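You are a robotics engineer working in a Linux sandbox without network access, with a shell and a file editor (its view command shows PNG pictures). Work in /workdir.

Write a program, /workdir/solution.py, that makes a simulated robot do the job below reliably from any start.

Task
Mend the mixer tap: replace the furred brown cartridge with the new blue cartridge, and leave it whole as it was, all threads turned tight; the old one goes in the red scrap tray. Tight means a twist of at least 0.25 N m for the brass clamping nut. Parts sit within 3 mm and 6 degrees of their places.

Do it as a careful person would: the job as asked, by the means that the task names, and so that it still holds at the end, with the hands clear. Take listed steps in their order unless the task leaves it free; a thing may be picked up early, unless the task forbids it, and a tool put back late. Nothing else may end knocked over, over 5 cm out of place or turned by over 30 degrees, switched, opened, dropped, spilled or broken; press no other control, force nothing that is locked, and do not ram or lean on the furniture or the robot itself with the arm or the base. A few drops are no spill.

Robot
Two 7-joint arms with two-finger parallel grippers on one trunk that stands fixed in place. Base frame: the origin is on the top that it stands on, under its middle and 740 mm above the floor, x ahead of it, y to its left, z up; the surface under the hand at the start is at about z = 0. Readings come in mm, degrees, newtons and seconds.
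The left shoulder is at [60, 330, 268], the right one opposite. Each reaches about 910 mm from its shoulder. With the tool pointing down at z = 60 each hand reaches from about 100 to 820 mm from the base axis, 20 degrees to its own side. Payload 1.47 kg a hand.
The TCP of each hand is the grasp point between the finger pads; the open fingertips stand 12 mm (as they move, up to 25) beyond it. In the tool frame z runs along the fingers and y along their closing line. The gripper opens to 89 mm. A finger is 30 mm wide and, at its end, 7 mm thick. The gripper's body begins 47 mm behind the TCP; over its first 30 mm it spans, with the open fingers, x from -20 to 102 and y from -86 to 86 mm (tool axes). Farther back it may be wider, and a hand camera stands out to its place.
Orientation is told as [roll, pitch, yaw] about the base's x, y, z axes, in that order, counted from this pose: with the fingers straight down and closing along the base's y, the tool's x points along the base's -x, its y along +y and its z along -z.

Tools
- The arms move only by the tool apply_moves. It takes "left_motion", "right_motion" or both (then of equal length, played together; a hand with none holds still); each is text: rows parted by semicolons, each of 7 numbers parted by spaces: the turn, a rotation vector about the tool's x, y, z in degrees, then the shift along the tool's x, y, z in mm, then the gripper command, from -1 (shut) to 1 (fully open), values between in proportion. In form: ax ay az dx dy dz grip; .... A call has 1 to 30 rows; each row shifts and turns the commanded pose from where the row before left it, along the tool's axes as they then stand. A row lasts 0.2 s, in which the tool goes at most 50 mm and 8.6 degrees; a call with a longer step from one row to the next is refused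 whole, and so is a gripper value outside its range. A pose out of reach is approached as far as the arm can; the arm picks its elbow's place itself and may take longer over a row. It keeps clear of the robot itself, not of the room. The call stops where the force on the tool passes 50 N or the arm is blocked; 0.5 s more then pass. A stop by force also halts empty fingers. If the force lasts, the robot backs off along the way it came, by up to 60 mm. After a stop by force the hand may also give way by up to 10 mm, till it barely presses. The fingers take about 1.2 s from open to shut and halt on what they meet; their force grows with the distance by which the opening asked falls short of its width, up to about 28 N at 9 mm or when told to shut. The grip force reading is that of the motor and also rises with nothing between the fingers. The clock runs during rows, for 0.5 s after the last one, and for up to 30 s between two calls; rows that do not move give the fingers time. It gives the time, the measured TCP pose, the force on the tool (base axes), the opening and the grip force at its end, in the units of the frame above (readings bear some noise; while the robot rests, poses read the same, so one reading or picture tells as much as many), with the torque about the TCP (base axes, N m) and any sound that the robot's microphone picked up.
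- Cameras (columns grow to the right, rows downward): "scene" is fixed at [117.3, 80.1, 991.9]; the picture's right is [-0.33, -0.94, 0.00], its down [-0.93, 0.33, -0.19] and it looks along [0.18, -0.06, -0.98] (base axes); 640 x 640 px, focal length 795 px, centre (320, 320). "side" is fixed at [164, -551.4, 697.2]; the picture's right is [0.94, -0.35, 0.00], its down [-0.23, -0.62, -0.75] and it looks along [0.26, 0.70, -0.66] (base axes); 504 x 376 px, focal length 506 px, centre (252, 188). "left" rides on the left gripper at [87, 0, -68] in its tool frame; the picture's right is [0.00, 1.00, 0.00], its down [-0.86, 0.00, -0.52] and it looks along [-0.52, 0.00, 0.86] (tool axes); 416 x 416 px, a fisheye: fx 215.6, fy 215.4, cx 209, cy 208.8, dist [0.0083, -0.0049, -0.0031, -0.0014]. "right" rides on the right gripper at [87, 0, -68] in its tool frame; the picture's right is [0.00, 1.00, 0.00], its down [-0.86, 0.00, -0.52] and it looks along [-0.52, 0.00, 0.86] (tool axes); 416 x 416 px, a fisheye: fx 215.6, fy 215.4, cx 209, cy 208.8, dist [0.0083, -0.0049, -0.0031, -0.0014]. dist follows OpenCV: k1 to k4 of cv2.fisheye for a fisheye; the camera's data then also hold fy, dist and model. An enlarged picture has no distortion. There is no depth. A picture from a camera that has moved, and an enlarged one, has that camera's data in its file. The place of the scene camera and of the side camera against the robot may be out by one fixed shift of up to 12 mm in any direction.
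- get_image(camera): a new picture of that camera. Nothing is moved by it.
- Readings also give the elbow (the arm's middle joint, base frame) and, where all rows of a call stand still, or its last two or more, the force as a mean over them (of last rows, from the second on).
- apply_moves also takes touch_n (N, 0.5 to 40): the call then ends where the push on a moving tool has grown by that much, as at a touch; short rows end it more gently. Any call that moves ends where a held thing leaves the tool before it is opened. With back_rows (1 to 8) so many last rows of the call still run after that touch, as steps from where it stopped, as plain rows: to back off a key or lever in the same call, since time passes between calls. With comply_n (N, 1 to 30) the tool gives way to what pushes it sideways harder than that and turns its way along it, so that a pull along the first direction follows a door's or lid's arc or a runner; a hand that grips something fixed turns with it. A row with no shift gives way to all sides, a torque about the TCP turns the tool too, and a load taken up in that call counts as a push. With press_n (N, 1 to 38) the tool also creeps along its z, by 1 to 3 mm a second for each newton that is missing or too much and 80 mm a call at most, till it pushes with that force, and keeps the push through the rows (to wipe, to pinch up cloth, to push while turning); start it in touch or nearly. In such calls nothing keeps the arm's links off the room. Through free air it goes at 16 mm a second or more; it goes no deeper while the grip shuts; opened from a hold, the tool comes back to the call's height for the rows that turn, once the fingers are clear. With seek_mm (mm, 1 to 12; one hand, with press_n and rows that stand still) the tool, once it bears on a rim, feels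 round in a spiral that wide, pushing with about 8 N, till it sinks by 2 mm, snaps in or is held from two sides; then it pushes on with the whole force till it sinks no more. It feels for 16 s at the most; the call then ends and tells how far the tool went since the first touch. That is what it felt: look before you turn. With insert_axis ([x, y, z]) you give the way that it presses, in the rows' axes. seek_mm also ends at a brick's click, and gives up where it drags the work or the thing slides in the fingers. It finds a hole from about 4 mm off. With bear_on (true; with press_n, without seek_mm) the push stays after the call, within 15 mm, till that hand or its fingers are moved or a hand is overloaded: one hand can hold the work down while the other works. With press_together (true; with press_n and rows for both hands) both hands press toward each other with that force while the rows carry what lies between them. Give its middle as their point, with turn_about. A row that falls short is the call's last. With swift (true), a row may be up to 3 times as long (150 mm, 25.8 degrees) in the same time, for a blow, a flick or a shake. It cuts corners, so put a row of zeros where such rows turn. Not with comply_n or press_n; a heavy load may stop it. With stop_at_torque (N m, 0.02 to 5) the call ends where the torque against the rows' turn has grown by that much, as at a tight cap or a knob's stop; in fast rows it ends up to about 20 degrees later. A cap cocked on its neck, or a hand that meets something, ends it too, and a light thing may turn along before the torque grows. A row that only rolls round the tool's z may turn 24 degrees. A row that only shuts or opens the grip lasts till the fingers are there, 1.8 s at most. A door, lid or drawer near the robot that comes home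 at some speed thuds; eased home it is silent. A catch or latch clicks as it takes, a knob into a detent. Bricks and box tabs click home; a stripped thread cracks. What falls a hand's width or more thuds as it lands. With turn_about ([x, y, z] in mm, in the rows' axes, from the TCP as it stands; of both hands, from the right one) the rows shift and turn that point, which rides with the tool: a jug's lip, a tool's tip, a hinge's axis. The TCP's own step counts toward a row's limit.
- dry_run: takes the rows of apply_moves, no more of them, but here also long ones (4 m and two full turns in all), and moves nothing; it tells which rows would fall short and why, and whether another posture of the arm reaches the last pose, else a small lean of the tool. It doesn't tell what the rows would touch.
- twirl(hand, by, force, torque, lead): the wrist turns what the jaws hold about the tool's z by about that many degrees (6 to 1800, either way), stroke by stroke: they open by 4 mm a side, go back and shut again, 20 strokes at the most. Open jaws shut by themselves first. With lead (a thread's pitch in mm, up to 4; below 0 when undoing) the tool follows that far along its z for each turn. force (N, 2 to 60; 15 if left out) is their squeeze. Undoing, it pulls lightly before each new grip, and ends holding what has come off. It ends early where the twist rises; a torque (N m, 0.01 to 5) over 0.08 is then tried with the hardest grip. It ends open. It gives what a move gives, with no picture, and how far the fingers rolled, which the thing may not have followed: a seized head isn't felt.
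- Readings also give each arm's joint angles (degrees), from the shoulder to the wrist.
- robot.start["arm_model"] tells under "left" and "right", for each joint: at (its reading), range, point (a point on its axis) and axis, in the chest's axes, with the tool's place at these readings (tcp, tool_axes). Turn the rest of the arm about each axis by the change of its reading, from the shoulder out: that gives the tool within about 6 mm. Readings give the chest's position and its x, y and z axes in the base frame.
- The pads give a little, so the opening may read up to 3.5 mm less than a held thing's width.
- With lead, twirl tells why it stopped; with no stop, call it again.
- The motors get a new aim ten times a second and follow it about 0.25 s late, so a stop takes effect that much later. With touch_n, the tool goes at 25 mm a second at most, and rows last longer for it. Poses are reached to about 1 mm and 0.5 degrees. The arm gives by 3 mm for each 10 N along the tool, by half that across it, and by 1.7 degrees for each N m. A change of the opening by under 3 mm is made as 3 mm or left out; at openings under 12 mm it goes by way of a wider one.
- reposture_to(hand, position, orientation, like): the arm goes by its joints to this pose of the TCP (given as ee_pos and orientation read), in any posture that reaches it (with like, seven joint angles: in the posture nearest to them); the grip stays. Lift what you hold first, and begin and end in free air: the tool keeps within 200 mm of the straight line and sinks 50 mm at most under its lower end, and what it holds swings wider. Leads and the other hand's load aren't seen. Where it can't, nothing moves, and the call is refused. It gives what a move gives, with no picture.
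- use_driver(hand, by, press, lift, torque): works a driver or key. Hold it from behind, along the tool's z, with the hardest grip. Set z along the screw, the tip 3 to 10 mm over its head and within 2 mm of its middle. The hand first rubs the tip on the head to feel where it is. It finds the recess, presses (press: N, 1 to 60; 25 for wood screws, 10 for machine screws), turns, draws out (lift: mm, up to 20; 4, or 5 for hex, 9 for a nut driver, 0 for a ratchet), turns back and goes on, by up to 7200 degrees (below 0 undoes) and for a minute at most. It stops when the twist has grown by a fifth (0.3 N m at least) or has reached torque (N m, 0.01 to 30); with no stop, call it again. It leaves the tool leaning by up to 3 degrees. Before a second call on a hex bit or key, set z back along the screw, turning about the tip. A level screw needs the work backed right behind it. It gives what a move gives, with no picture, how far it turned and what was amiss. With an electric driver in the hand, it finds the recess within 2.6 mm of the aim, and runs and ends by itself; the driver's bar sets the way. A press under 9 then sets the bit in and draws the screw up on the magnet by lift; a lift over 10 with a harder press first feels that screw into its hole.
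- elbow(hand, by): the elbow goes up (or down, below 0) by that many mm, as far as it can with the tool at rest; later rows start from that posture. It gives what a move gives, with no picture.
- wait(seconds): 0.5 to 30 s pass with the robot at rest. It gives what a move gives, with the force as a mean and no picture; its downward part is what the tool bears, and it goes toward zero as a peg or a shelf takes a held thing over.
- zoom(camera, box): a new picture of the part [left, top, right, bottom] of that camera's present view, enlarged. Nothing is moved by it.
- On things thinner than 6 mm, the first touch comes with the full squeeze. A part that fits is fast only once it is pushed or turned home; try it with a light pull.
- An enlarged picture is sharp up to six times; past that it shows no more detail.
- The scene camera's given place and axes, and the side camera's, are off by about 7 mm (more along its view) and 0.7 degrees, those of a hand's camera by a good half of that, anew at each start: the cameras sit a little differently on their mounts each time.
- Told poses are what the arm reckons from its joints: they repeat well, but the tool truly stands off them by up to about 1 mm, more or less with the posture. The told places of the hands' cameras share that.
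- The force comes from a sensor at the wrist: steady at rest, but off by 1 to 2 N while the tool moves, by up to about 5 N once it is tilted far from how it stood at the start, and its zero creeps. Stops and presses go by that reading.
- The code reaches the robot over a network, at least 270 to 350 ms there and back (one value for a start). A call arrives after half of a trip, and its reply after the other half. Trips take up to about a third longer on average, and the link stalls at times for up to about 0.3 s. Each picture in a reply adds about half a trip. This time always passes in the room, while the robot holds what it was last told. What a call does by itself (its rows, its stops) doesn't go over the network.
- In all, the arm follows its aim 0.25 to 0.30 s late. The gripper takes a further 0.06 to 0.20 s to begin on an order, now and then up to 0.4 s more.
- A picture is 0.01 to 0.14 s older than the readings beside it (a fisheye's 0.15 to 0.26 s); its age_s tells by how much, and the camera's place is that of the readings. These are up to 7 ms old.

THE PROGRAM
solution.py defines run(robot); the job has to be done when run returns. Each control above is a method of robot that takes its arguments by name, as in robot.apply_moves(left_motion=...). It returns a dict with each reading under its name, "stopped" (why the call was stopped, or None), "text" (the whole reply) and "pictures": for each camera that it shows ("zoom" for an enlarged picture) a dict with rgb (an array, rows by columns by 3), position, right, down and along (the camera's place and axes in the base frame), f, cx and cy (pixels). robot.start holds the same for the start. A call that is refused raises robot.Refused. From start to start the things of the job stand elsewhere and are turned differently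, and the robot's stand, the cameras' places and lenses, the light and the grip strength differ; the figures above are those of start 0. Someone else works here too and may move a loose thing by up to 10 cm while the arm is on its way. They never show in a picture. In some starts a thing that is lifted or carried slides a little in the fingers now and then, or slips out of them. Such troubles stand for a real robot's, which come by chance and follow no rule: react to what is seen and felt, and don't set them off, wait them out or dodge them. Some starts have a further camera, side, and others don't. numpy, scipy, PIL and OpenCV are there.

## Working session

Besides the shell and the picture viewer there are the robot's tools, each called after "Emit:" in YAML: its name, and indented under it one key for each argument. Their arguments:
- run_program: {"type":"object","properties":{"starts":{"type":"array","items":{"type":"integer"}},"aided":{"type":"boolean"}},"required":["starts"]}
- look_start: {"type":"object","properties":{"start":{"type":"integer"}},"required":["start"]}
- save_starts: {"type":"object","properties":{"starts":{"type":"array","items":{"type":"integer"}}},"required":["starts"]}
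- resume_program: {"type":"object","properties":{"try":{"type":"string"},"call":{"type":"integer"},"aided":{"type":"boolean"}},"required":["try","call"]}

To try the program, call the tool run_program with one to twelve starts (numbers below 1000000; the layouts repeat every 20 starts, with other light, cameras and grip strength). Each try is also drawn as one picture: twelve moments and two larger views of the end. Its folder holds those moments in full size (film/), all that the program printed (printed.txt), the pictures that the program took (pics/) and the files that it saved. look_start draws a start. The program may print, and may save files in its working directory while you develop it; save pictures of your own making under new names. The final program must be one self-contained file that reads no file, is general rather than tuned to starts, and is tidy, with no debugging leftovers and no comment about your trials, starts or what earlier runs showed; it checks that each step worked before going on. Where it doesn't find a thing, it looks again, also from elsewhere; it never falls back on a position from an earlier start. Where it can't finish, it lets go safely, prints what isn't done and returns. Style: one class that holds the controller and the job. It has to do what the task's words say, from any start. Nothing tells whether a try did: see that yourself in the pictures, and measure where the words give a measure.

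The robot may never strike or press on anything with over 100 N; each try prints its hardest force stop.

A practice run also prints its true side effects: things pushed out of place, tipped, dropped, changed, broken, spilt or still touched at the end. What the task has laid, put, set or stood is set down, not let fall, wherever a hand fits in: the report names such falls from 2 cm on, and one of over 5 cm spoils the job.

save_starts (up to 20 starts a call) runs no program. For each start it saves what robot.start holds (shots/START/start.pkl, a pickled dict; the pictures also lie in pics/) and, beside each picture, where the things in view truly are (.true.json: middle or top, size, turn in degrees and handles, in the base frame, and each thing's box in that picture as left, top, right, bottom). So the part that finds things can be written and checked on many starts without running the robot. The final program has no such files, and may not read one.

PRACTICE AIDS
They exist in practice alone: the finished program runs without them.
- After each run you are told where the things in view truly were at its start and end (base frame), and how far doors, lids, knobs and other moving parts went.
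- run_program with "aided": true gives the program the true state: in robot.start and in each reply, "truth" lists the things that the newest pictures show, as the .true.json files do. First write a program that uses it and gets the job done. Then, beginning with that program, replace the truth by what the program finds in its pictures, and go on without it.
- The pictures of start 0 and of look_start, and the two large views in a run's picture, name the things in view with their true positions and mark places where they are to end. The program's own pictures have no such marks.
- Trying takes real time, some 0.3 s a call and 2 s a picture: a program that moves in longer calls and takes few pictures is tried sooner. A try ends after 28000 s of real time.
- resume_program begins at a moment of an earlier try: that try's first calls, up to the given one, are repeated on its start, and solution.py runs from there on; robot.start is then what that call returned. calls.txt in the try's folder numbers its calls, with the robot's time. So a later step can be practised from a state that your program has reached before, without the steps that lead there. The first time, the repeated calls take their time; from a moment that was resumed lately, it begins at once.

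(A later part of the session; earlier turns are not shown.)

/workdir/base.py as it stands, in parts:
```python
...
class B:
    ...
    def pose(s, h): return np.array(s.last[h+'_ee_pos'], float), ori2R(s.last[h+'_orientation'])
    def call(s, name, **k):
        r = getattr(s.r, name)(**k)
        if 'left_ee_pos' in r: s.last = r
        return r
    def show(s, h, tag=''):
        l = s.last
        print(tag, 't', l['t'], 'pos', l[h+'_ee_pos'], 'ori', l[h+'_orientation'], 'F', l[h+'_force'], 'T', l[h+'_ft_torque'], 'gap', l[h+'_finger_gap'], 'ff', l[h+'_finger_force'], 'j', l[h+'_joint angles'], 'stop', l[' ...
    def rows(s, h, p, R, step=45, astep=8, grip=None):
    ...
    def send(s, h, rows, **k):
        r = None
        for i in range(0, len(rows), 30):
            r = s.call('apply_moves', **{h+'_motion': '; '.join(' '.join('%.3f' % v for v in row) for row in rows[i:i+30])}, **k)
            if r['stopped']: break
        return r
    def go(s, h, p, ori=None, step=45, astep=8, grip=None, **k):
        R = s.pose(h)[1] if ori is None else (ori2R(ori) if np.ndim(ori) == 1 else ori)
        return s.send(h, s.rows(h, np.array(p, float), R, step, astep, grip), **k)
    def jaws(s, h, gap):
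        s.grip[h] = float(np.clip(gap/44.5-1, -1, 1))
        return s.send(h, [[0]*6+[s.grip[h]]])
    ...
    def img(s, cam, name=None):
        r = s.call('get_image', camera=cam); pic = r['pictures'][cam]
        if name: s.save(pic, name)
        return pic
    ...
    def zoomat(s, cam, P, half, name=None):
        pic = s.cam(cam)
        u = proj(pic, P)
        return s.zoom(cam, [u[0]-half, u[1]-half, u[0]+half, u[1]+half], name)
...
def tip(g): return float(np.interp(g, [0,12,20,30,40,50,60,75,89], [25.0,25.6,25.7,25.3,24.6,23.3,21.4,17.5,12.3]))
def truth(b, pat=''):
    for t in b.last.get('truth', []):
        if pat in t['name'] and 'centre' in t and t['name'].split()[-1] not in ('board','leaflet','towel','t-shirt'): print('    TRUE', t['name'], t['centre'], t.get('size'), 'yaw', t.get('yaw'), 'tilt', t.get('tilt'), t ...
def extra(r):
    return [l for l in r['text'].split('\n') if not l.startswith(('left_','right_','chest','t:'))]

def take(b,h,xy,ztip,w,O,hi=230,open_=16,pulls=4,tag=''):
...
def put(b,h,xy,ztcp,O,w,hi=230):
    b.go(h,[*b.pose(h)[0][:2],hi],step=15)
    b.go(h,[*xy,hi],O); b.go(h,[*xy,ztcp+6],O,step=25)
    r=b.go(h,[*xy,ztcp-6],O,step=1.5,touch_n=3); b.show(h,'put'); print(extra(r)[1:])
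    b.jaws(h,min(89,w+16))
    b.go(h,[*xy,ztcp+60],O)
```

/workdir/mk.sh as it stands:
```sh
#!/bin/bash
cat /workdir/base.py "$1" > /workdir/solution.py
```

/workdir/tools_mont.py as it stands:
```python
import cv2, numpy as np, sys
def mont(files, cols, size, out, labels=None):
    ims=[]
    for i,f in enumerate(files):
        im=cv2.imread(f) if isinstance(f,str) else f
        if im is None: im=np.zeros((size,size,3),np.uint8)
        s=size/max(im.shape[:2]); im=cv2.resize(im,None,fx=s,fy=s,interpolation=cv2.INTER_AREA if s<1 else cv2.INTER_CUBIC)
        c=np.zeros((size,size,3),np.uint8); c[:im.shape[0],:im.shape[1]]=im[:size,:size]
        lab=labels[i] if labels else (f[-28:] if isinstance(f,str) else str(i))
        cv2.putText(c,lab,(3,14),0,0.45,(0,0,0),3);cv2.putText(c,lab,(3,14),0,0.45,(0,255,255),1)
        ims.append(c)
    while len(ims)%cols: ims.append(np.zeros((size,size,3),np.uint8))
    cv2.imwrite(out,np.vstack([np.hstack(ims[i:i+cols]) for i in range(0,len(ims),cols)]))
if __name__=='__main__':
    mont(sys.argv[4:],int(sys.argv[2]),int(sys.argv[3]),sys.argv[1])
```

Emit:
resume_program:
  try: "runs/004_start0"
  call: 11
  aided: true

```text
start 0: the program ran to its end; ended at 108 s after 61 calls; force stops 0; side effects: mt dome is still touched; picture: runs/006_start0/film.png
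truly, at the start (base frame, mm): new blue cartridge middle [232.0, -4.0, 49.0], turned 57.0 degrees; yellow limit ring middle [305.0, 135.0, 129.0], turned -90.0 degrees; chrome dome cover middle [305.0, 135.0, 102.0], turned -90.0 degrees; chrome tap lever middle [276.0, 135.0, 152.0], turned -90.0 degrees; black lever cap middle [305.0, 135.0, 169.0], turned -90.0 degrees; red scrap tray top [231.0, -95.0, 14.0], turned 168.0 degrees; red scrap tray middle [231.0, -95.0, 25.0], turned 168.0 degrees; tap body middle [281.0, 135.0, 52.0], turned -90.0 degrees; tap service board middle [340.0, 135.0, 5.0], turned -90.0 degrees; tap leaflet middle [605.0, 80.0, 133.0], turned -87.0 degrees
truly, at the end (base frame, mm): new blue cartridge middle [232.0, -4.0, 49.0], turned 57.0 degrees; yellow limit ring middle [331.0, 250.0, 16.0], turned -90.0 degrees; brass clamping nut middle [305.0, 135.0, 100.0], turned -90.0 degrees; chrome dome cover middle [305.0, 135.0, 110.0], turned -90.0 degrees; chrome tap lever middle [391.0, 330.0, 26.0], turned -90.0 degrees; black lever cap middle [260.0, 250.0, 17.0], turned -90.0 degrees; furred brown cartridge middle [303.0, 135.0, 113.0], turned -90.0 degrees; red scrap tray top [231.0, -95.0, 14.0], turned 168.0 degrees; tap body middle [281.0, 135.0, 52.0], turned -90.0 degrees; tap service board middle [340.0, 135.0, 5.0], turned -90.0 degrees; red scrap tray middle [231.0, -95.0, 25.0], turned 168.0 degrees; tap leaflet middle [605.0, 80.0, 133.0], turned -87.0 degrees; orange towel middle [342.0, -320.0, 23.0], its own corners [[318.0, -364.0, 3.0], [451.0, -435.0, 11.0], [455.0, -369.0, 25.0], [205.0, -308.0, 3.0]], 26% lying open
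34.9, 153.6, -20.9, 53.8, -124.6] stop None
[]
pull t 73.8 pos [305.0, 135.1, 154.2] ori [0.0, 0.0, 0.0] F [-0.2, -0.3, 0.0] T [0.04, -0.02, -0.03] gap 36.0 ff 28.0 j [73.7, -30.5, -34.7, 153.5, -20.9, 54.3, -124.6] stop None
[]
pull t 75.5 pos [304.9, 135.5, 156.3] ori [0.0, 0.0, 0.0] F [-0.4, 0.1, -0.1] T [-0.01, -0.04, -0.02] gap 36.0 ff 27.8 j [73.6, -30.8, -34.6, 153.3, -20.8, 54.7, -124.6] stop None
[]
pull t 77.2 pos [304.9, 135.4, 158.1] ori [0.0, 0.0, 0.0] F [-0.1, -0.1, -0.2] T [0.01, -0.02, -0.03] gap 36.0 ff 27.8 j [73.6, -31.1, -34.4, 153.1, -20.8, 55.1, -124.6] stop None
[]
    TRUE yellow limit ring [305.0, 136.0, 137.0] [36.0, 36.0, 12.0] yaw -90.0 tilt 0 [131.0, 143.0]
put t 85.9 pos [330.5, 249.8, 37.4] ori [0.0, 0.0, 0.0] F [-0.2, -0.4, 0.6] T [0.05, 0.01, -0.02] gap 36.0 ff 27.6 j [72.4, -20.5, -65.2, 164.7, -39.3, 30.2, -136.0] stop stopped in row 7 (left hand): the force on the tool changed by as much as was asked; the commanded pose now lies on the row's line, as far along as the tool got
["stopped in row 7 (left hand): the force on the tool changed by as much as was asked; the commanded pose now lies on the row's line, as far along as the tool got"]
    TRUE yellow limit ring [331.0, 250.0, 16.0] [36.0, 36.0, 12.0] yaw -90.0 tilt 0 [10.0, 22.0]
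dome at t 98.1 pos [305.4, 134.5, 121.2] ori [-0.1, 0.0, 0.0] F [-0.4, -0.3, 0.0] T [0.05, -0.06, -0.02] gap 70.8 ff 0.1 j [74.7, -26.0, -37.6, 156.3, -21.4, 46.8, -125.0] stop None
dome grip t 100.3 pos [305.4, 134.8, 121.4] ori [0.0, 0.0, 0.0] F [-0.4, -0.1, 0.4] T [0.03, -0.06, -0.02] gap 54.8 ff 27.7 j [74.7, -26.0, -37.6, 156.3, -21.5, 46.9, -125.0] stop None
pull t 102.0 pos [305.3, 134.8, 121.4] ori [0.0, 0.0, 0.0] F [1.2, -1.6, -6.0] T [-0.01, -0.1, -0.02] gap 54.8 ff 27.7 j [74.6, -26.0, -37.5, 156.3, -21.5, 46.9, -124.9] stop None
[]
pull t 103.7 pos [305.6, 134.4, 124.6] ori [0.0, 0.0, 0.0] F [-0.3, -0.1, -0.2] T [0.01, -0.04, -0.02] gap 54.8 ff 27.3 j [74.6, -26.4, -37.3, 156.0, -21.4, 47.6, -124.9] stop None
['heard: pop']
pull t 105.4 pos [305.0, 134.8, 126.7] ori [0.0, 0.0, 0.0] F [-0.2, 0.0, -0.4] T [0.0, -0.02, -0.01] gap 54.8 ff 27.1 j [74.5, -26.8, -37.1, 155.9, -21.4, 48.1, -124.8] stop None
[]
pull t 107.1 pos [305.0, 134.9, 128.8] ori [0.0, 0.0, 0.0] F [-0.4, -0.1, -0.2] T [0.01, -0.05, -0.01] gap 54.8 ff 27.7 j [74.4, -27.2, -36.9, 155.7, -21.5, 48.6, -124.8] stop None
[]
    TRUE chrome dome cover [305.0, 135.0, 110.0] [55.0, 55.0, 40.0] yaw -90.0 tilt 0 [89.0, 130.0]
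```

```bash
cd /workdir; R=runs/006_start0; cut -c1-170 $R/printed.txt | head -30; tail -5 $R/calls.txt; python3 tools_mont.py v/a.png 4 480 $R/{cap_down,s1,lever_pre,lever_held,lever_down,s2,ring_pre,ring_held,ring_down,s3,dome_pre,dome_held}.png
```

```text
put t 26.3 pos [260.8, 249.9, 38.6] ori [-0.2, 0.1, 0.0] F [0.0, 0.3, 0.7] T [-0.02, 0.03, -0.01] gap 18.8 ff 27.4 j [58.7, -36.9, -54.7, 176.3, -50.7, 39.0, -126.2] stop
["stopped in row 6 (left hand): the force on the tool changed by as much as was asked; the commanded pose now lies on the row's line, as far along as the tool got"]
    TRUE black lever cap [260.0, 250.0, 17.0] [19.0, 19.0, 14.0] yaw -90.0 tilt 0 [10.0, 24.0]
lever at t 38.4 pos [304.3, 134.5, 165.9] ori [-0.2, -0.3, 0.0] F [0.3, -0.3, 0.1] T [0.04, 0.05, -0.02] gap 58.0 ff 0.3 j [74.9, -32.7, -35.0, 152.6, -21.8, 56.8, -123.3
lever grip t 40.6 pos [304.7, 134.7, 165.7] ori [-0.1, -0.3, 0.0] F [0.3, -0.1, 0.5] T [0.01, 0.05, -0.01] gap 41.5 ff 27.3 j [74.9, -32.6, -35.0, 152.5, -21.8, 56.8, -12
pull t 42.3 pos [304.7, 134.7, 165.7] ori [-0.1, -0.3, 0.0] F [2.2, -2.0, -4.9] T [0.0, 0.02, -0.01] gap 41.5 ff 27.2 j [74.9, -32.6, -35.0, 152.5, -21.8, 56.8, -123.4] s
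[]
pull t 44.0 pos [304.7, 134.8, 165.7] ori [-0.1, -0.3, 0.0] F [3.8, -3.6, -10.1] T [-0.04, -0.01, -0.01] gap 41.5 ff 27.4 j [74.9, -32.6, -35.0, 152.5, -21.8, 56.8, -123.
[]
pull t 45.7 pos [304.4, 134.7, 171.7] ori [-0.1, -0.3, 0.0] F [0.1, -0.1, -1.0] T [0.01, 0.0, -0.02] gap 41.5 ff 27.4 j [74.8, -33.2, -34.5, 151.9, -21.6, 58.0, -123.4] s
['heard: pop']
pull t 47.4 pos [304.4, 135.1, 173.3] ori [-0.1, -0.3, 0.0] F [0.2, -0.2, -1.1] T [0.02, 0.02, -0.01] gap 41.5 ff 27.5 j [74.8, -33.4, -34.4, 151.8, -21.6, 58.3, -123.4] 
[]
    TRUE chrome tap lever [276.0, 135.0, 159.0] [42.0, 99.0, 31.0] yaw -90.0 tilt 0 [144.0, 175.0]
    TRUE black lever cap [260.0, 250.0, 17.0] [19.0, 19.0, 14.0] yaw -90.0 tilt 0 [10.0, 24.0]
put t 56.3 pos [419.1, 330.6, 39.0] ori [0.1, -0.1, -0.1] F [0.2, -0.5, -0.2] T [-0.02, -0.03, -0.01] gap 41.5 ff 27.3 j [93.4, -22.6, -98.8, 149.4, -42.3, 34.4, -149.3] 
["stopped in row 6 (left hand): the force on the tool changed by as much as was asked; the commanded pose now lies on the row's line, as far along as the tool got"]
    TRUE chrome tap lever [391.0, 330.0, 26.0] [42.0, 99.0, 31.0] yaw -90.0 tilt 0 [10.0, 41.0]
    TRUE black lever cap [260.0, 250.0, 17.0] [19.0, 19.0, 14.0] yaw -90.0 tilt 0 [10.0, 24.0]
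ring at t 68.8 pos [304.6, 135.2, 149.9] ori [0.0, 0.0, 0.0] F [0.0, -0.1, 0.1] T [0.02, 0.01, -0.02] gap 51.6 ff 0.0 j [73.8, -30.1, -35.0, 153.9, -21.0, 53.4, -124.6] s
ring grip t 70.4 pos [304.6, 135.1, 150.1] ori [0.0, 0.0, 0.0] F [-0.2, -0.1, 0.2] T [0.01, -0.02, -0.02] gap 36.0 ff 27.9 j [73.7, -30.1, -35.0, 153.9, -21.0, 53.4, -124
pull t 72.2 pos [305.2, 134.9, 152.2] ori [0.0, 0.0, 0.0] F [-0.2, -0.3, 0.1] T [0.04, -0.02, -0.01] gap 36.0 ff 27.8 j [73.7, -30.2, -34.9, 153.6, -20.9, 53.8, -124.6] s
[]
pull t 73.8 pos [305.0, 135.1, 154.2] ori [0.0, 0.0, 0.0] F [-0.2, -0.3, 0.0] T [0.04, -0.02, -0.03] gap 36.0 ff 28.0 j [73.7, -30.5, -34.7, 153.5, -20.9, 54.3, -124.6] s
[]
pull t 75.5 pos [304.9, 135.5, 156.3] ori [0.0, 0.0, 0.0] F [-0.4, 0.1, -0.1] T [-0.01, -0.04, -0.02] gap 36.0 ff 27.8 j [73.6, -30.8, -34.6, 153.3, -20.8, 54.7, -124.6] 
[]
pull t 77.2 pos [304.9, 135.4, 158.1] ori [0.0, 0.0, 0.0] F [-0.1, -0.1, -0.2] T [0.01, -0.02, -0.03] gap 36.0 ff 27.8 j [73.6, -31.1, -34.4, 153.1, -20.8, 55.1, -124.6] 
[]
    TRUE yellow limit ring [305.0, 136.0, 137.0] [36.0, 36.0, 12.0] yaw -90.0 tilt 0 [131.0, 143.0]
68 102.0 s apply_moves
69 103.7 s apply_moves
70 105.4 s apply_moves
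71 107.1 s apply_moves
72 107.4 s get_image
```

View /workdir/v/a.png

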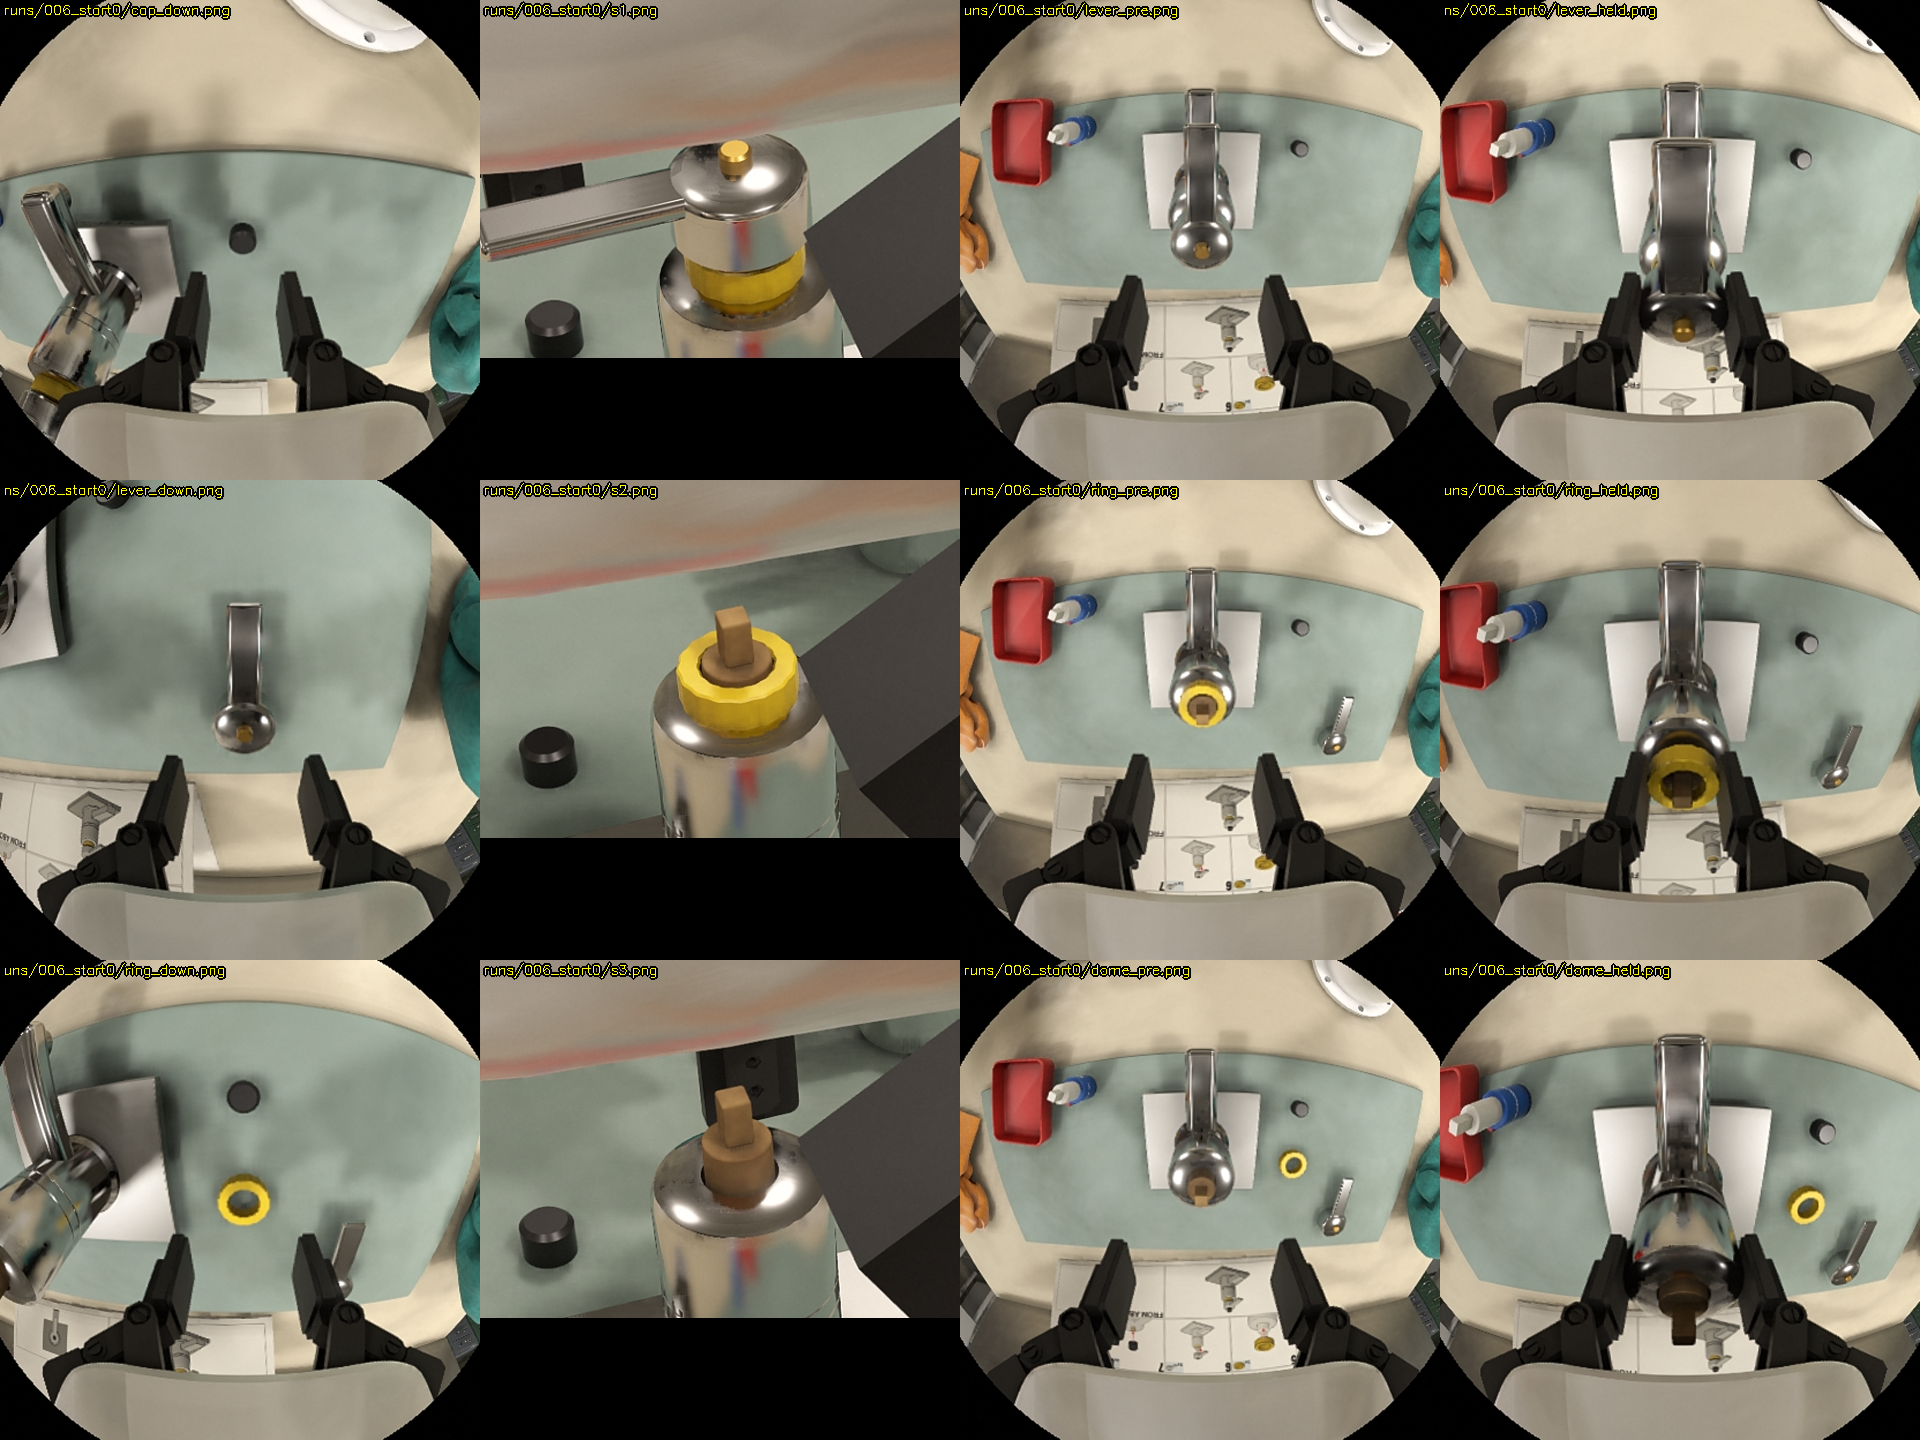

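```bash
cd /workdir; cat > e5.py <<'E'
def run(robot):
    b = B(robot); h='left'; T=np.array([305,135.])
    b.grip[h]=-1
    O=[0,0,0]
    put(b,h,[400,420],26+tip(55),O,55); b.img(h,'dome_down'); truth(b,'dome')
    b.go(h,[*b.pose(h)[0][:2],230])
    b.go(h,[*T,230],O,grip=1); b.img(h,'nut_pre'); truth(b)
    b.zoomat(h,[*T,110],35,'nut_z')
    b.go(h,[*T,190],[0,0,90]); b.img(h,'nut_pre2'); b.zoomat(h,[*T,110],45,'nut_z2')
    b.go(h,[*T,190],[0,0,180]); b.img(h,'nut_pre3'); b.zoomat(h,[*T,110],45,'nut_z3')
    b.go(h,[*T,190],[0,0,90])
    b.go(h,[*T,92+tip(42)],[0,0,90],step=15,grip=0.5); b.show(h)
    b.img(h,'nut_at')
E
./mk.sh e5.py
```

```text
(no output)
```

Emit:
resume_program:
  try: "runs/006_start0"
  call: 71
  aided: true

```text
start 0: the program ran to its end; ended at 141 s after 21 calls; force stops 0; side effects: none; picture: runs/007_start0/film.png
truly, at the start (base frame, mm): new blue cartridge middle [232.0, -4.0, 49.0], turned 57.0 degrees; yellow limit ring middle [305.0, 135.0, 129.0], turned -90.0 degrees; chrome dome cover middle [305.0, 135.0, 102.0], turned -90.0 degrees; chrome tap lever middle [276.0, 135.0, 152.0], turned -90.0 degrees; black lever cap middle [305.0, 135.0, 169.0], turned -90.0 degrees; red scrap tray top [231.0, -95.0, 14.0], turned 168.0 degrees; red scrap tray middle [231.0, -95.0, 25.0], turned 168.0 degrees; tap body middle [281.0, 135.0, 52.0], turned -90.0 degrees; tap service board middle [340.0, 135.0, 5.0], turned -90.0 degrees; tap leaflet middle [605.0, 80.0, 133.0], turned -87.0 degrees
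truly, at the end (base frame, mm): new blue cartridge middle [232.0, -4.0, 49.0], turned 57.0 degrees; yellow limit ring middle [331.0, 250.0, 16.0], turned -90.0 degrees; brass clamping nut middle [305.0, 135.0, 100.0], turned -90.0 degrees; chrome dome cover middle [400.0, 419.0, 30.0], turned -90.0 degrees; chrome tap lever middle [391.0, 330.0, 26.0], turned -90.0 degrees; black lever cap middle [260.0, 250.0, 17.0], turned -90.0 degrees; furred brown cartridge middle [303.0, 135.0, 113.0], turned -90.0 degrees; red scrap tray top [231.0, -95.0, 14.0], turned 168.0 degrees; tap body middle [281.0, 135.0, 52.0], turned -90.0 degrees; tap service board middle [340.0, 135.0, 5.0], turned -90.0 degrees; red scrap tray middle [231.0, -95.0, 25.0], turned 168.0 degrees; tap leaflet middle [605.0, 80.0, 133.0], turned -87.0 degrees; orange towel middle [342.0, -320.0, 23.0], its own corners [[318.0, -364.0, 3.0], [451.0, -435.0, 11.0], [455.0, -369.0, 25.0], [205.0, -308.0, 3.0]], 26% lying open
put t 116.2 pos [400.5, 419.4, 49.3] ori [0.0, 0.0, 0.0] F [-0.5, 0.0, 0.5] T [0.03, -0.04, -0.01] gap 54.8 ff 28.0 j [71.7, -41.0, -91.2, 148.2, -59.6, 49.5, -152.0] stop stopped in row 6 (left hand): the force on the tool changed by as much as was asked; the commanded pose now lies on the row's line, as far along as the tool got
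["stopped in row 6 (left hand): the force on the tool changed by as much as was asked; the commanded pose now lies on the row's line, as far along as the tool got"]
    TRUE chrome dome cover [400.0, 419.0, 30.0] [55.0, 55.0, 40.0] yaw -90.0 tilt 0 [10.0, 51.0]
    TRUE new blue cartridge [232.0, -4.0, 49.0] [30.0, 33.0, 78.0] yaw 57.0 tilt 0 [10.0, 89.0]
    TRUE yellow limit ring [331.0, 250.0, 16.0] [36.0, 36.0, 12.0] yaw -90.0 tilt 0 [10.0, 22.0]
    TRUE chrome dome cover [400.0, 419.0, 30.0] [55.0, 55.0, 40.0] yaw -90.0 tilt 0 [10.0, 51.0]
    TRUE chrome tap lever [391.0, 330.0, 26.0] [42.0, 99.0, 31.0] yaw -90.0 tilt 0 [10.0, 41.0]
    TRUE black lever cap [260.0, 250.0, 17.0] [19.0, 19.0, 14.0] yaw -90.0 tilt 0 [10.0, 24.0]
    TRUE tap body [281.0, 135.0, 52.0] [130.0, 167.0, 84.0] yaw -90.0 tilt 0 [10.0, 94.0]
    TRUE red scrap tray [231.0, -95.0, 25.0] [110.0, 90.0, 30.0] yaw 168.0 tilt 0 [10.0, 40.0]
 t 140.2 pos [304.3, 135.6, 116.4] ori [0.0, -0.2, 90.1] F [-0.6, -0.4, 0.1] T [0.06, -0.09, 0.0] gap 66.7 ff 0.0 j [53.4, -21.2, -15.6, 157.4, -8.3, 43.5, -45.1] stop None
```

```bash
cd /workdir; R=runs/007_start0; tail -3 $R/calls.txt; python3 tools_mont.py v/a.png 4 480 $R/{dome_down,nut_pre,nut_z,nut_pre2,nut_z2,nut_pre3,nut_z3,nut_at}.png
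```

```text
90 138.3 s apply_moves
91 140.2 s apply_moves
92 140.5 s get_image
```

View /workdir/v/a.png

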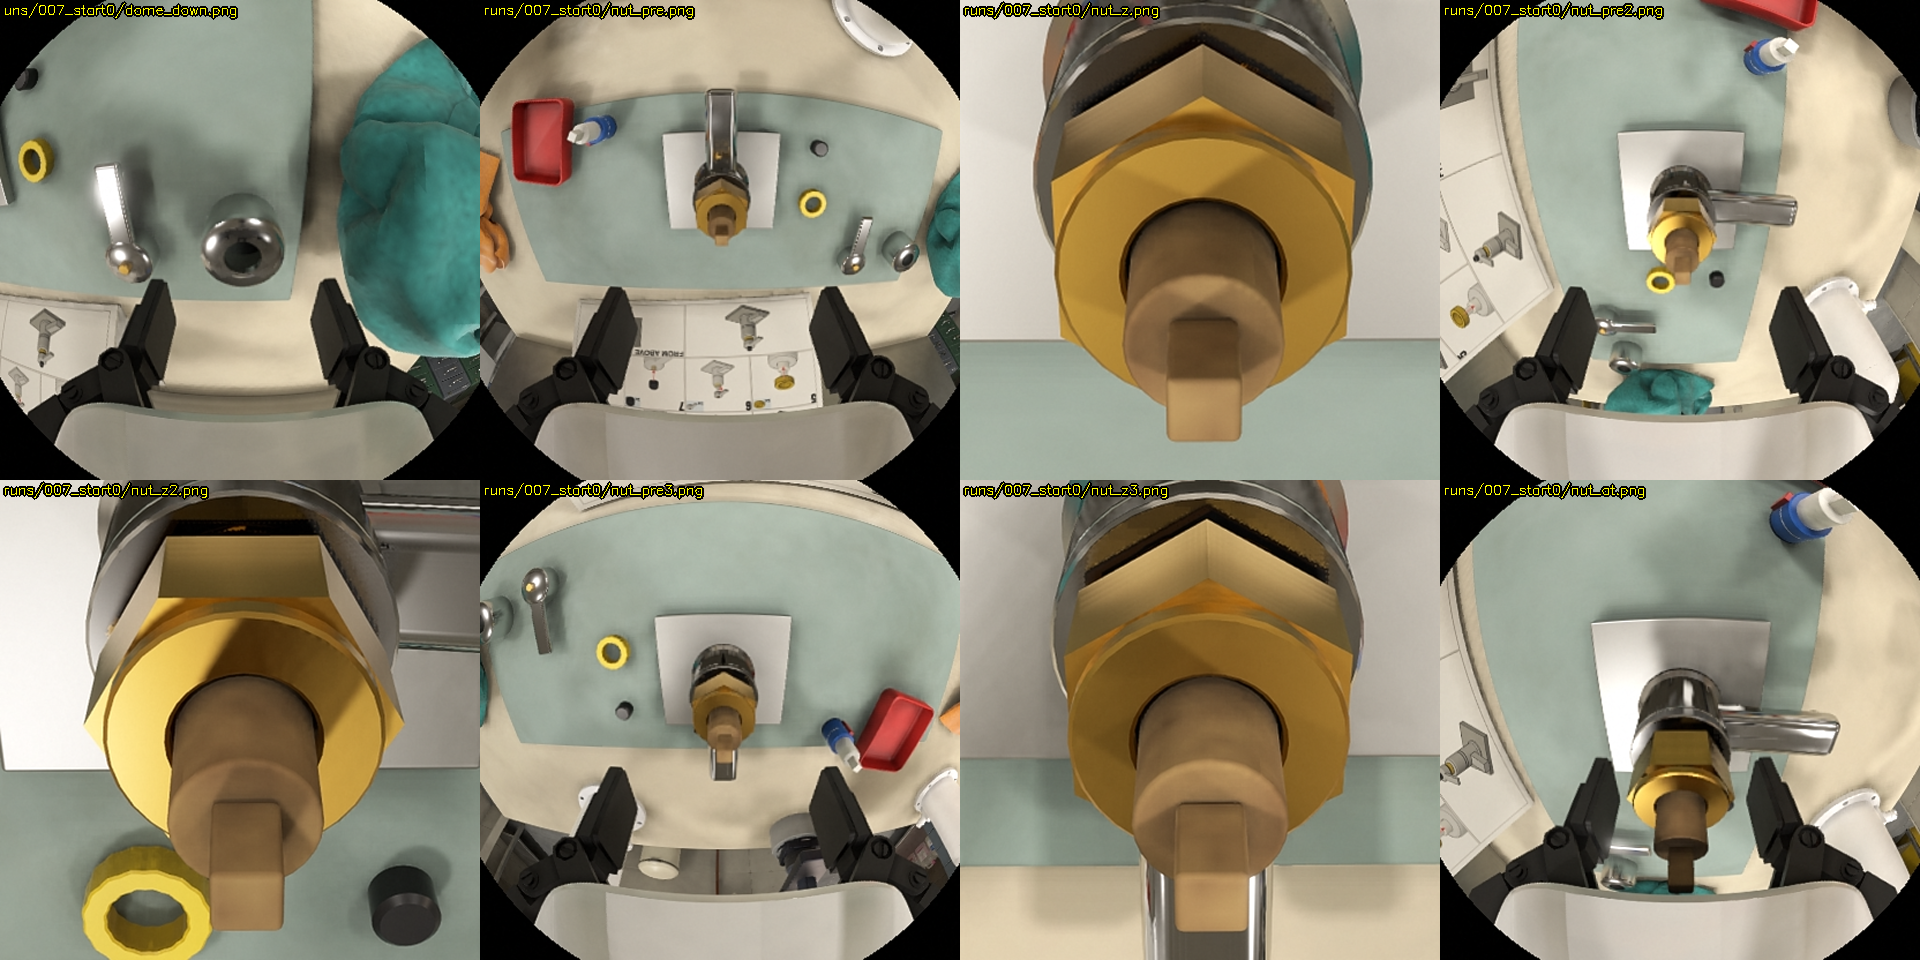

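```bash
cd /workdir; python3 - <<'E'
s=open('base.py').read()
s=s.replace("        if 'left_ee_pos' in r: s.last = r\n","        if 'left_ee_pos' in r: s.last = r\n        if 'truth' in r: s.truth = r['truth']\n")
s=s.replace("b.last.get('truth', [])","getattr(b,'truth',[])")
s=s.replace("'j', l[h+'_joint angles'], 'stop', l['stopped'])","'j7', l[h+'_joint angles'][6], (l['stopped'] or '')[:90], [x for x in l['text'].split('\\n') if x.startswith('heard')] or '')")
open('base.py','w').write(s)
E
cat > e6.py <<'E'
def run(robot):
    b = B(robot); h='left'; T=np.array([305,135.])
    b.grip[h]=0.5
    r=robot.get_image(camera=h); print(r.keys(), r['text'])
    b.img(h); truth(b)
    z=92+tip(44)
    b.go(h,[*T,z],[0,0,0]); b.go(h,[*T,z],[0,0,0]); b.show(h)
    b.jaws(h,0); b.show(h,'grip')
    for i in range(6):
        b.send(h,[[0,0,-2,0,0,0,-1]]*2+[[0,0,0,0,0,0,-1]]*2); b.show(h,'turn')
    b.img(h); truth(b,'nut')
    for i in range(4):
        b.send(h,[[0,0,-8,0,0,0,-1]]*8+[[0,0,0,0,0,0,-1]]*2); b.show(h,'turn')
        b.img(h); truth(b,'nut')
    r=b.call('twirl',hand=h,by=-1440,force=20,lead=-2); b.show(h,'twirl'); print(extra(r))
    b.img(h,'a'); truth(b,'nut'); truth(b,'brown')
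E
./mk.sh e6.py
```

```text
(no output)
```

Emit:
resume_program:
  try: "runs/007_start0"
  call: 91
  aided: true

```text
start 0: the program ran to its end; ended at 235 s after 22 calls; force stops 0; side effects: none; picture: runs/008_start0/film.png
truly, at the start (base frame, mm): new blue cartridge middle [232.0, -4.0, 49.0], turned 57.0 degrees; yellow limit ring middle [305.0, 135.0, 129.0], turned -90.0 degrees; chrome dome cover middle [305.0, 135.0, 102.0], turned -90.0 degrees; chrome tap lever middle [276.0, 135.0, 152.0], turned -90.0 degrees; black lever cap middle [305.0, 135.0, 169.0], turned -90.0 degrees; red scrap tray top [231.0, -95.0, 14.0], turned 168.0 degrees; red scrap tray middle [231.0, -95.0, 25.0], turned 168.0 degrees; tap body middle [281.0, 135.0, 52.0], turned -90.0 degrees; tap service board middle [340.0, 135.0, 5.0], turned -90.0 degrees; tap leaflet middle [605.0, 80.0, 133.0], turned -87.0 degrees
truly, at the end (base frame, mm): new blue cartridge middle [232.0, -4.0, 49.0], turned 58.0 degrees; yellow limit ring middle [331.0, 250.0, 16.0], turned -90.0 degrees; brass clamping nut middle [305.0, 135.0, 105.0], turned -110.0 degrees; chrome dome cover middle [400.0, 419.0, 30.0], turned -90.0 degrees; chrome tap lever middle [391.0, 330.0, 26.0], turned -90.0 degrees; black lever cap middle [260.0, 250.0, 17.0], turned -90.0 degrees; furred brown cartridge middle [303.0, 135.0, 113.0], turned -90.0 degrees; red scrap tray top [231.0, -95.0, 14.0], turned 168.0 degrees; tap body middle [281.0, 135.0, 52.0], turned -90.0 degrees; tap service board middle [340.0, 135.0, 5.0], turned -90.0 degrees; red scrap tray middle [231.0, -95.0, 25.0], turned 168.0 degrees; tap leaflet middle [605.0, 80.0, 133.0], turned -87.0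 degrees; orange towel middle [342.0, -320.0, 23.0], its own corners [[318.0, -364.0, 3.0], [451.0, -435.0, 11.0], [455.0, -369.0, 25.0], [205.0, -308.0, 3.0]], 26% lying open
5.0] [110.0, 90.0, 30.0] yaw 168.0 tilt 0 [10.0, 40.0]
 t 145.6 pos [305.4, 134.7, 116.3] ori [-0.1, 0.1, 0.2] F [-0.5, 0.1, 0.1] T [-0.01, -0.08, -0.02] gap 66.7 ff 0.0 j7 -128.0  
grip t 148.0 pos [305.4, 134.9, 116.4] ori [-0.1, 0.1, 0.1] F [-0.7, 0.2, 0.3] T [0.01, -0.08, -0.02] gap 42.3 ff 27.2 j7 -128.0  
turn t 149.7 pos [305.4, 134.8, 116.4] ori [-0.1, 0.1, 3.9] F [0.0, 1.0, 1.4] T [0.21, 0.18, 0.11] gap 42.3 ff 27.6 j7 -124.6  
turn t 151.4 pos [305.4, 134.8, 116.4] ori [-0.1, 0.1, 8.2] F [0.7, -2.6, -0.2] T [0.24, -0.25, -0.08] gap 42.3 ff 27.7 j7 -120.8  
turn t 153.1 pos [305.4, 134.8, 116.4] ori [0.0, 0.1, 12.1] F [-1.7, 1.7, 2.1] T [-0.16, 0.07, 0.04] gap 42.3 ff 27.8 j7 -117.2  
turn t 154.8 pos [305.4, 134.8, 116.4] ori [-0.1, 0.1, 16.1] F [-1.0, 0.1, 0.7] T [0.0, -0.01, -0.03] gap 42.3 ff 27.6 j7 -113.6  
turn t 156.5 pos [305.4, 134.7, 116.4] ori [-0.1, 0.2, 19.8] F [-0.2, -0.5, 0.0] T [0.04, -0.08, 0.01] gap 42.3 ff 27.0 j7 -110.2  
turn t 158.1 pos [305.4, 134.7, 116.4] ori [-0.1, 0.2, 23.8] F [-0.6, -0.2, 0.2] T [-0.01, -0.04, -0.02] gap 42.3 ff 26.9 j7 -106.6  
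    TRUE brass clamping nut [305.0, 135.0, 101.0] [43.0, 49.0, 29.0] yaw -66.0 tilt 0 [86.0, 115.0]
turn t 161.6 pos [305.7, 134.5, 116.7] ori [0.0, 0.2, 88.2] F [0.0, -0.4, 0.2] T [0.01, -0.09, 0.03] gap 42.3 ff 27.5 j7 -46.7  
    TRUE brass clamping nut [305.0, 135.0, 101.0] [43.0, 49.0, 29.0] yaw -2.0 tilt 0 [86.0, 115.0]
turn t 165.0 pos [306.2, 134.7, 116.9] ori [0.1, 0.3, 152.3] F [1.9, -1.4, 0.1] T [0.15, -0.08, -0.06] gap 42.3 ff 28.0 j7 12.6  
    TRUE brass clamping nut [305.0, 135.0, 101.0] [43.0, 49.0, 29.0] yaw 62.0 tilt 0 [87.0, 116.0]
turn t 168.4 pos [306.1, 135.0, 117.1] ori [0.2, 0.2, -143.9] F [-0.7, 0.5, 3.5] T [0.04, -0.05, -0.05] gap 42.3 ff 27.0 j7 72.9  
    TRUE brass clamping nut [305.0, 135.0, 101.0] [43.0, 49.0, 29.0] yaw 126.0 tilt 0 [87.0, 116.0]
turn t 171.8 pos [305.7, 135.1, 117.4] ori [0.1, 0.1, -79.6] F [-0.5, -0.4, 4.2] T [0.02, 0.21, -0.03] gap 42.3 ff 27.8 j7 132.4  
    TRUE brass clamping nut [305.0, 135.0, 102.0] [43.0, 49.0, 29.0] yaw -170.0 tilt 0 [87.0, 116.0]
twirl t 234.5 pos [305.4, 134.9, 121.0] ori [-0.3, -0.1, -19.9] F [-0.4, -0.3, 0.1] T [0.06, -0.05, -0.01] gap 64.1 ff 0.1 j7 174.9  
['fingers rolled: -780.0', 'strokes: 5']
    TRUE brass clamping nut [305.0, 135.0, 105.0] [43.0, 49.0, 29.0] yaw -110.0 tilt 0 [90.0, 119.0]
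    TRUE furred brown cartridge [303.0, 135.0, 113.0] [30.0, 33.0, 78.0] yaw -90.0 tilt 0 [74.0, 153.0]
```

```bash
cd /workdir; R=runs/008_start0; head -20 $R/printed.txt | cut -c1-300; tail -4 $R/calls.txt; cp $R/a.png v/a.png
```

```text
dict_keys(['stopped', 'text', 'taken', 'truth', 'pictures']) taken
    TRUE new blue cartridge [232.0, -4.0, 49.0] [30.0, 33.0, 78.0] yaw 57.0 tilt 0 [10.0, 89.0]
    TRUE brass clamping nut [305.0, 135.0, 100.0] [43.0, 49.0, 29.0] yaw -90.0 tilt 0 [86.0, 115.0]
    TRUE chrome dome cover [400.0, 419.0, 30.0] [55.0, 55.0, 40.0] yaw -90.0 tilt 0 [10.0, 51.0]
    TRUE chrome tap lever [391.0, 330.0, 26.0] [42.0, 99.0, 31.0] yaw -90.0 tilt 0 [10.0, 41.0]
    TRUE black lever cap [260.0, 250.0, 17.0] [19.0, 19.0, 14.0] yaw -90.0 tilt 0 [10.0, 24.0]
    TRUE furred brown cartridge [303.0, 135.0, 113.0] [30.0, 33.0, 78.0] yaw -90.0 tilt 0 [74.0, 152.0]
    TRUE tap body [281.0, 135.0, 52.0] [130.0, 167.0, 84.0] yaw -90.0 tilt 0 [10.0, 94.0]
    TRUE red scrap tray [231.0, -95.0, 25.0] [110.0, 90.0, 30.0] yaw 168.0 tilt 0 [10.0, 40.0]
 t 145.6 pos [305.4, 134.7, 116.3] ori [-0.1, 0.1, 0.2] F [-0.5, 0.1, 0.1] T [-0.01, -0.08, -0.02] gap 66.7 ff 0.0 j7 -128.0  
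grip t 148.0 pos [305.4, 134.9, 116.4] ori [-0.1, 0.1, 0.1] F [-0.7, 0.2, 0.3] T [0.01, -0.08, -0.02] gap 42.3 ff 27.2 j7 -128.0  
turn t 149.7 pos [305.4, 134.8, 116.4] ori [-0.1, 0.1, 3.9] F [0.0, 1.0, 1.4] T [0.21, 0.18, 0.11] gap 42.3 ff 27.6 j7 -124.6  
turn t 151.4 pos [305.4, 134.8, 116.4] ori [-0.1, 0.1, 8.2] F [0.7, -2.6, -0.2] T [0.24, -0.25, -0.08] gap 42.3 ff 27.7 j7 -120.8  
turn t 153.1 pos [305.4, 134.8, 116.4] ori [0.0, 0.1, 12.1] F [-1.7, 1.7, 2.1] T [-0.16, 0.07, 0.04] gap 42.3 ff 27.8 j7 -117.2  
turn t 154.8 pos [305.4, 134.8, 116.4] ori [-0.1, 0.1, 16.1] F [-1.0, 0.1, 0.7] T [0.0, -0.01, -0.03] gap 42.3 ff 27.6 j7 -113.6  
turn t 156.5 pos [305.4, 134.7, 116.4] ori [-0.1, 0.2, 19.8] F [-0.2, -0.5, 0.0] T [0.04, -0.08, 0.01] gap 42.3 ff 27.0 j7 -110.2  
turn t 158.1 pos [305.4, 134.7, 116.4] ori [-0.1, 0.2, 23.8] F [-0.6, -0.2, 0.2] T [-0.01, -0.04, -0.02] gap 42.3 ff 26.9 j7 -106.6  
    TRUE brass clamping nut [305.0, 135.0, 101.0] [43.0, 49.0, 29.0] yaw -66.0 tilt 0 [86.0, 115.0]
turn t 161.6 pos [305.7, 134.5, 116.7] ori [0.0, 0.2, 88.2] F [0.0, -0.4, 0.2] T [0.01, -0.09, 0.03] gap 42.3 ff 27.5 j7 -46.7  
    TRUE brass clamping nut [305.0, 135.0, 101.0] [43.0, 49.0, 29.0] yaw -2.0 tilt 0 [86.0, 115.0]
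110 171.8 s apply_moves
111 172.2 s get_image
112 234.5 s twirl
113 234.9 s get_image
```

```bash
cd /workdir; cat > e7.py <<'E'
def run(robot):
    b = B(robot); h='left'; T=np.array([305,135.])
    b.grip[h]=0.45
    # nut yaw -110 -> flats at tool yaw -20 + 60k
    def yaw(): return b.last['left_orientation'][2]
    b.send(h,[[0,0,20,0,0,0,0.45]]*15); b.show(h)
    for k in range(3):
        b.jaws(h,0); b.show(h,'grip')
        for i in range(5):
            b.send(h,[[0,0,-15,0,0,-1.5*15/360,-1]]*4); b.show(h,'turn')
            r=b.send(h,[[0,0,0,0,0,-0.75,-1]]*2+[[0,0,0,0,0,0,-1]]*2); b.show(h,'  pull')
            f=r['left_force'][2]
            b.img(h); truth(b,'nut')
            if f>-1.5:
                r=b.send(h,[[0,0,0,0,0,-1,-1]]*3+[[0,0,0,0,0,0,-1]]*2); b.show(h,'  pull more')
                if r['left_force'][2]>-2: 
                    b.img(h); truth(b,'nut');return
                b.send(h,[[0,0,0,0,0,1,-1]]*3)
            b.send(h,[[0,0,0,0,0,0.75,-1]]*2)
        b.jaws(h,64)
        b.send(h,[[0,0,20,0,0,0,b.grip[h]]]*15); b.show(h)
E
./mk.sh e7.py
```

```text
(no output)
```

Emit:
resume_program:
  try: "runs/008_start0"
  call: 112
  aided: true

```text
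start 0: the program ran to its end; ended at 247 s after 7 calls; force stops 0; side effects: mt nut is still touched; picture: runs/009_start0/film.png
truly, at the start (base frame, mm): new blue cartridge middle [232.0, -4.0, 49.0], turned 57.0 degrees; yellow limit ring middle [305.0, 135.0, 129.0], turned -90.0 degrees; chrome dome cover middle [305.0, 135.0, 102.0], turned -90.0 degrees; chrome tap lever middle [276.0, 135.0, 152.0], turned -90.0 degrees; black lever cap middle [305.0, 135.0, 169.0], turned -90.0 degrees; red scrap tray top [231.0, -95.0, 14.0], turned 168.0 degrees; red scrap tray middle [231.0, -95.0, 25.0], turned 168.0 degrees; tap body middle [281.0, 135.0, 52.0], turned -90.0 degrees; tap service board middle [340.0, 135.0, 5.0], turned -90.0 degrees; tap leaflet middle [605.0, 80.0, 133.0], turned -87.0 degrees
truly, at the end (base frame, mm): new blue cartridge middle [232.0, -4.0, 49.0], turned 58.0 degrees; brass clamping nut middle [304.0, 135.0, 110.0], turned -50.0 degrees; chrome tap lever middle [391.0, 330.0, 26.0], turned -90.0 degrees; black lever cap middle [260.0, 250.0, 17.0], turned -90.0 degrees; furred brown cartridge middle [303.0, 135.0, 113.0], turned -90.0 degrees; red scrap tray top [231.0, -95.0, 14.0], turned 168.0 degrees; tap body middle [281.0, 135.0, 52.0], turned -90.0 degrees; tap service board middle [340.0, 135.0, 5.0], turned -90.0 degrees; red scrap tray middle [231.0, -95.0, 25.0], turned 168.0 degrees; tap leaflet middle [605.0, 80.0, 133.0], turned -87.0 degrees; orange towel middle [342.0, -320.0, 23.0], its own corners [[318.0, -364.0, 3.0], [451.0, -435.0, 11.0], [455.0, -369.0, 25.0], [205.0, -308.0, 3.0]], 26% lying open
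 t 238.4 pos [305.0, 135.1, 121.2] ori [-0.2, 0.0, 39.9] F [-0.3, -0.1, 0.0] T [0.03, -0.05, 0.0] gap 64.1 ff 0.0 j7 -99.8  
grip t 240.7 pos [305.4, 134.7, 121.4] ori [-0.3, 0.0, 40.1] F [-0.1, -0.4, 0.2] T [0.05, -0.03, 0.0] gap 42.3 ff 26.9 j7 -99.6  
turn t 242.3 pos [305.3, 134.8, 121.5] ori [-0.3, 0.2, 100.0] F [-0.1, -0.5, 0.5] T [0.01, -0.05, 0.0] gap 42.3 ff 27.5 j7 -43.7  
  pull t 244.0 pos [305.4, 134.6, 123.3] ori [-0.3, 0.2, 99.9] F [-0.2, -0.3, -0.7] T [0.04, -0.05, 0.0] gap 42.3 ff 27.2 j7 -43.9  
    TRUE brass clamping nut [305.0, 135.0, 107.0] [43.0, 49.0, 29.0] yaw -50.0 tilt 0 [92.0, 121.0]
  pull more t 246.5 pos [305.0, 134.9, 126.4] ori [-0.3, 0.2, 99.9] F [-0.3, -0.3, -0.5] T [0.05, -0.04, -0.01] gap 42.3 ff 27.6 j7 -43.9  
    TRUE brass clamping nut [304.0, 135.0, 110.0] [43.0, 49.0, 29.0] yaw -50.0 tilt 0 [95.0, 124.0]
```

```bash
cd /workdir; cat > e8.py <<'E'
def run(robot):
    b = B(robot); h='left'; T=np.array([305,135.])
    b.grip[h]=-1
    b.go(h,[*T,230],step=10); b.img(h,'nut_held'); b.zoomat(h,[*T,215],50,'nut_held_z')
    put(b,h,[290,340],16+tip(42),[0,0,60],42); b.img(h,'nut_down'); truth(b,'nut')
    b.go(h,[*b.pose(h)[0][:2],230])
    b.go(h,[*T,200],[0,0,0],grip=1); b.img(h,'c_pre'); b.zoomat(h,[*T,110],45,'c_z')
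    b.go(h,[*T,200],[0,0,90],grip=1); b.zoomat(h,[*T,110],45,'c_z2')
    O=[0,0,0]
    ok=take(b,h,T,118,22,O,tag='old'); b.img(h,'old_held'); truth(b,'brown')
    if not ok: return
    b.go(h,[*T,230],step=10); b.img(h,'old_held2')
    put(b,h,[231,-95],14+44+tip(22),O,22); b.img(h,'old_down'); truth(b,'brown')
    b.go(h,[*b.pose(h)[0][:2],230])
    b.go(h,[*T,170],[0,0,0],grip=1); b.img(h,'n_pre'); b.zoomat(h,[*T,90],45,'n_z')
    b.go(h,[*T,170],[0,0,90]); b.zoomat(h,[*T,90],45,'n_z2')
    b.go(h,[T[0]+80,T[1],170],[0,0,0]); b.zoomat(h,[*T,90],45,'n_z3')
    b.go(h,[232,-4,170],[0,0,0]); b.img(h,'new_pre'); b.zoomat(h,[232,-4,50],45,'new_z')
    b.go(h,[232,-4,170],[0,0,147]); b.zoomat(h,[232,-4,50],45,'new_z2')
E
./mk.sh e8.py
```

```text
(no output)
```

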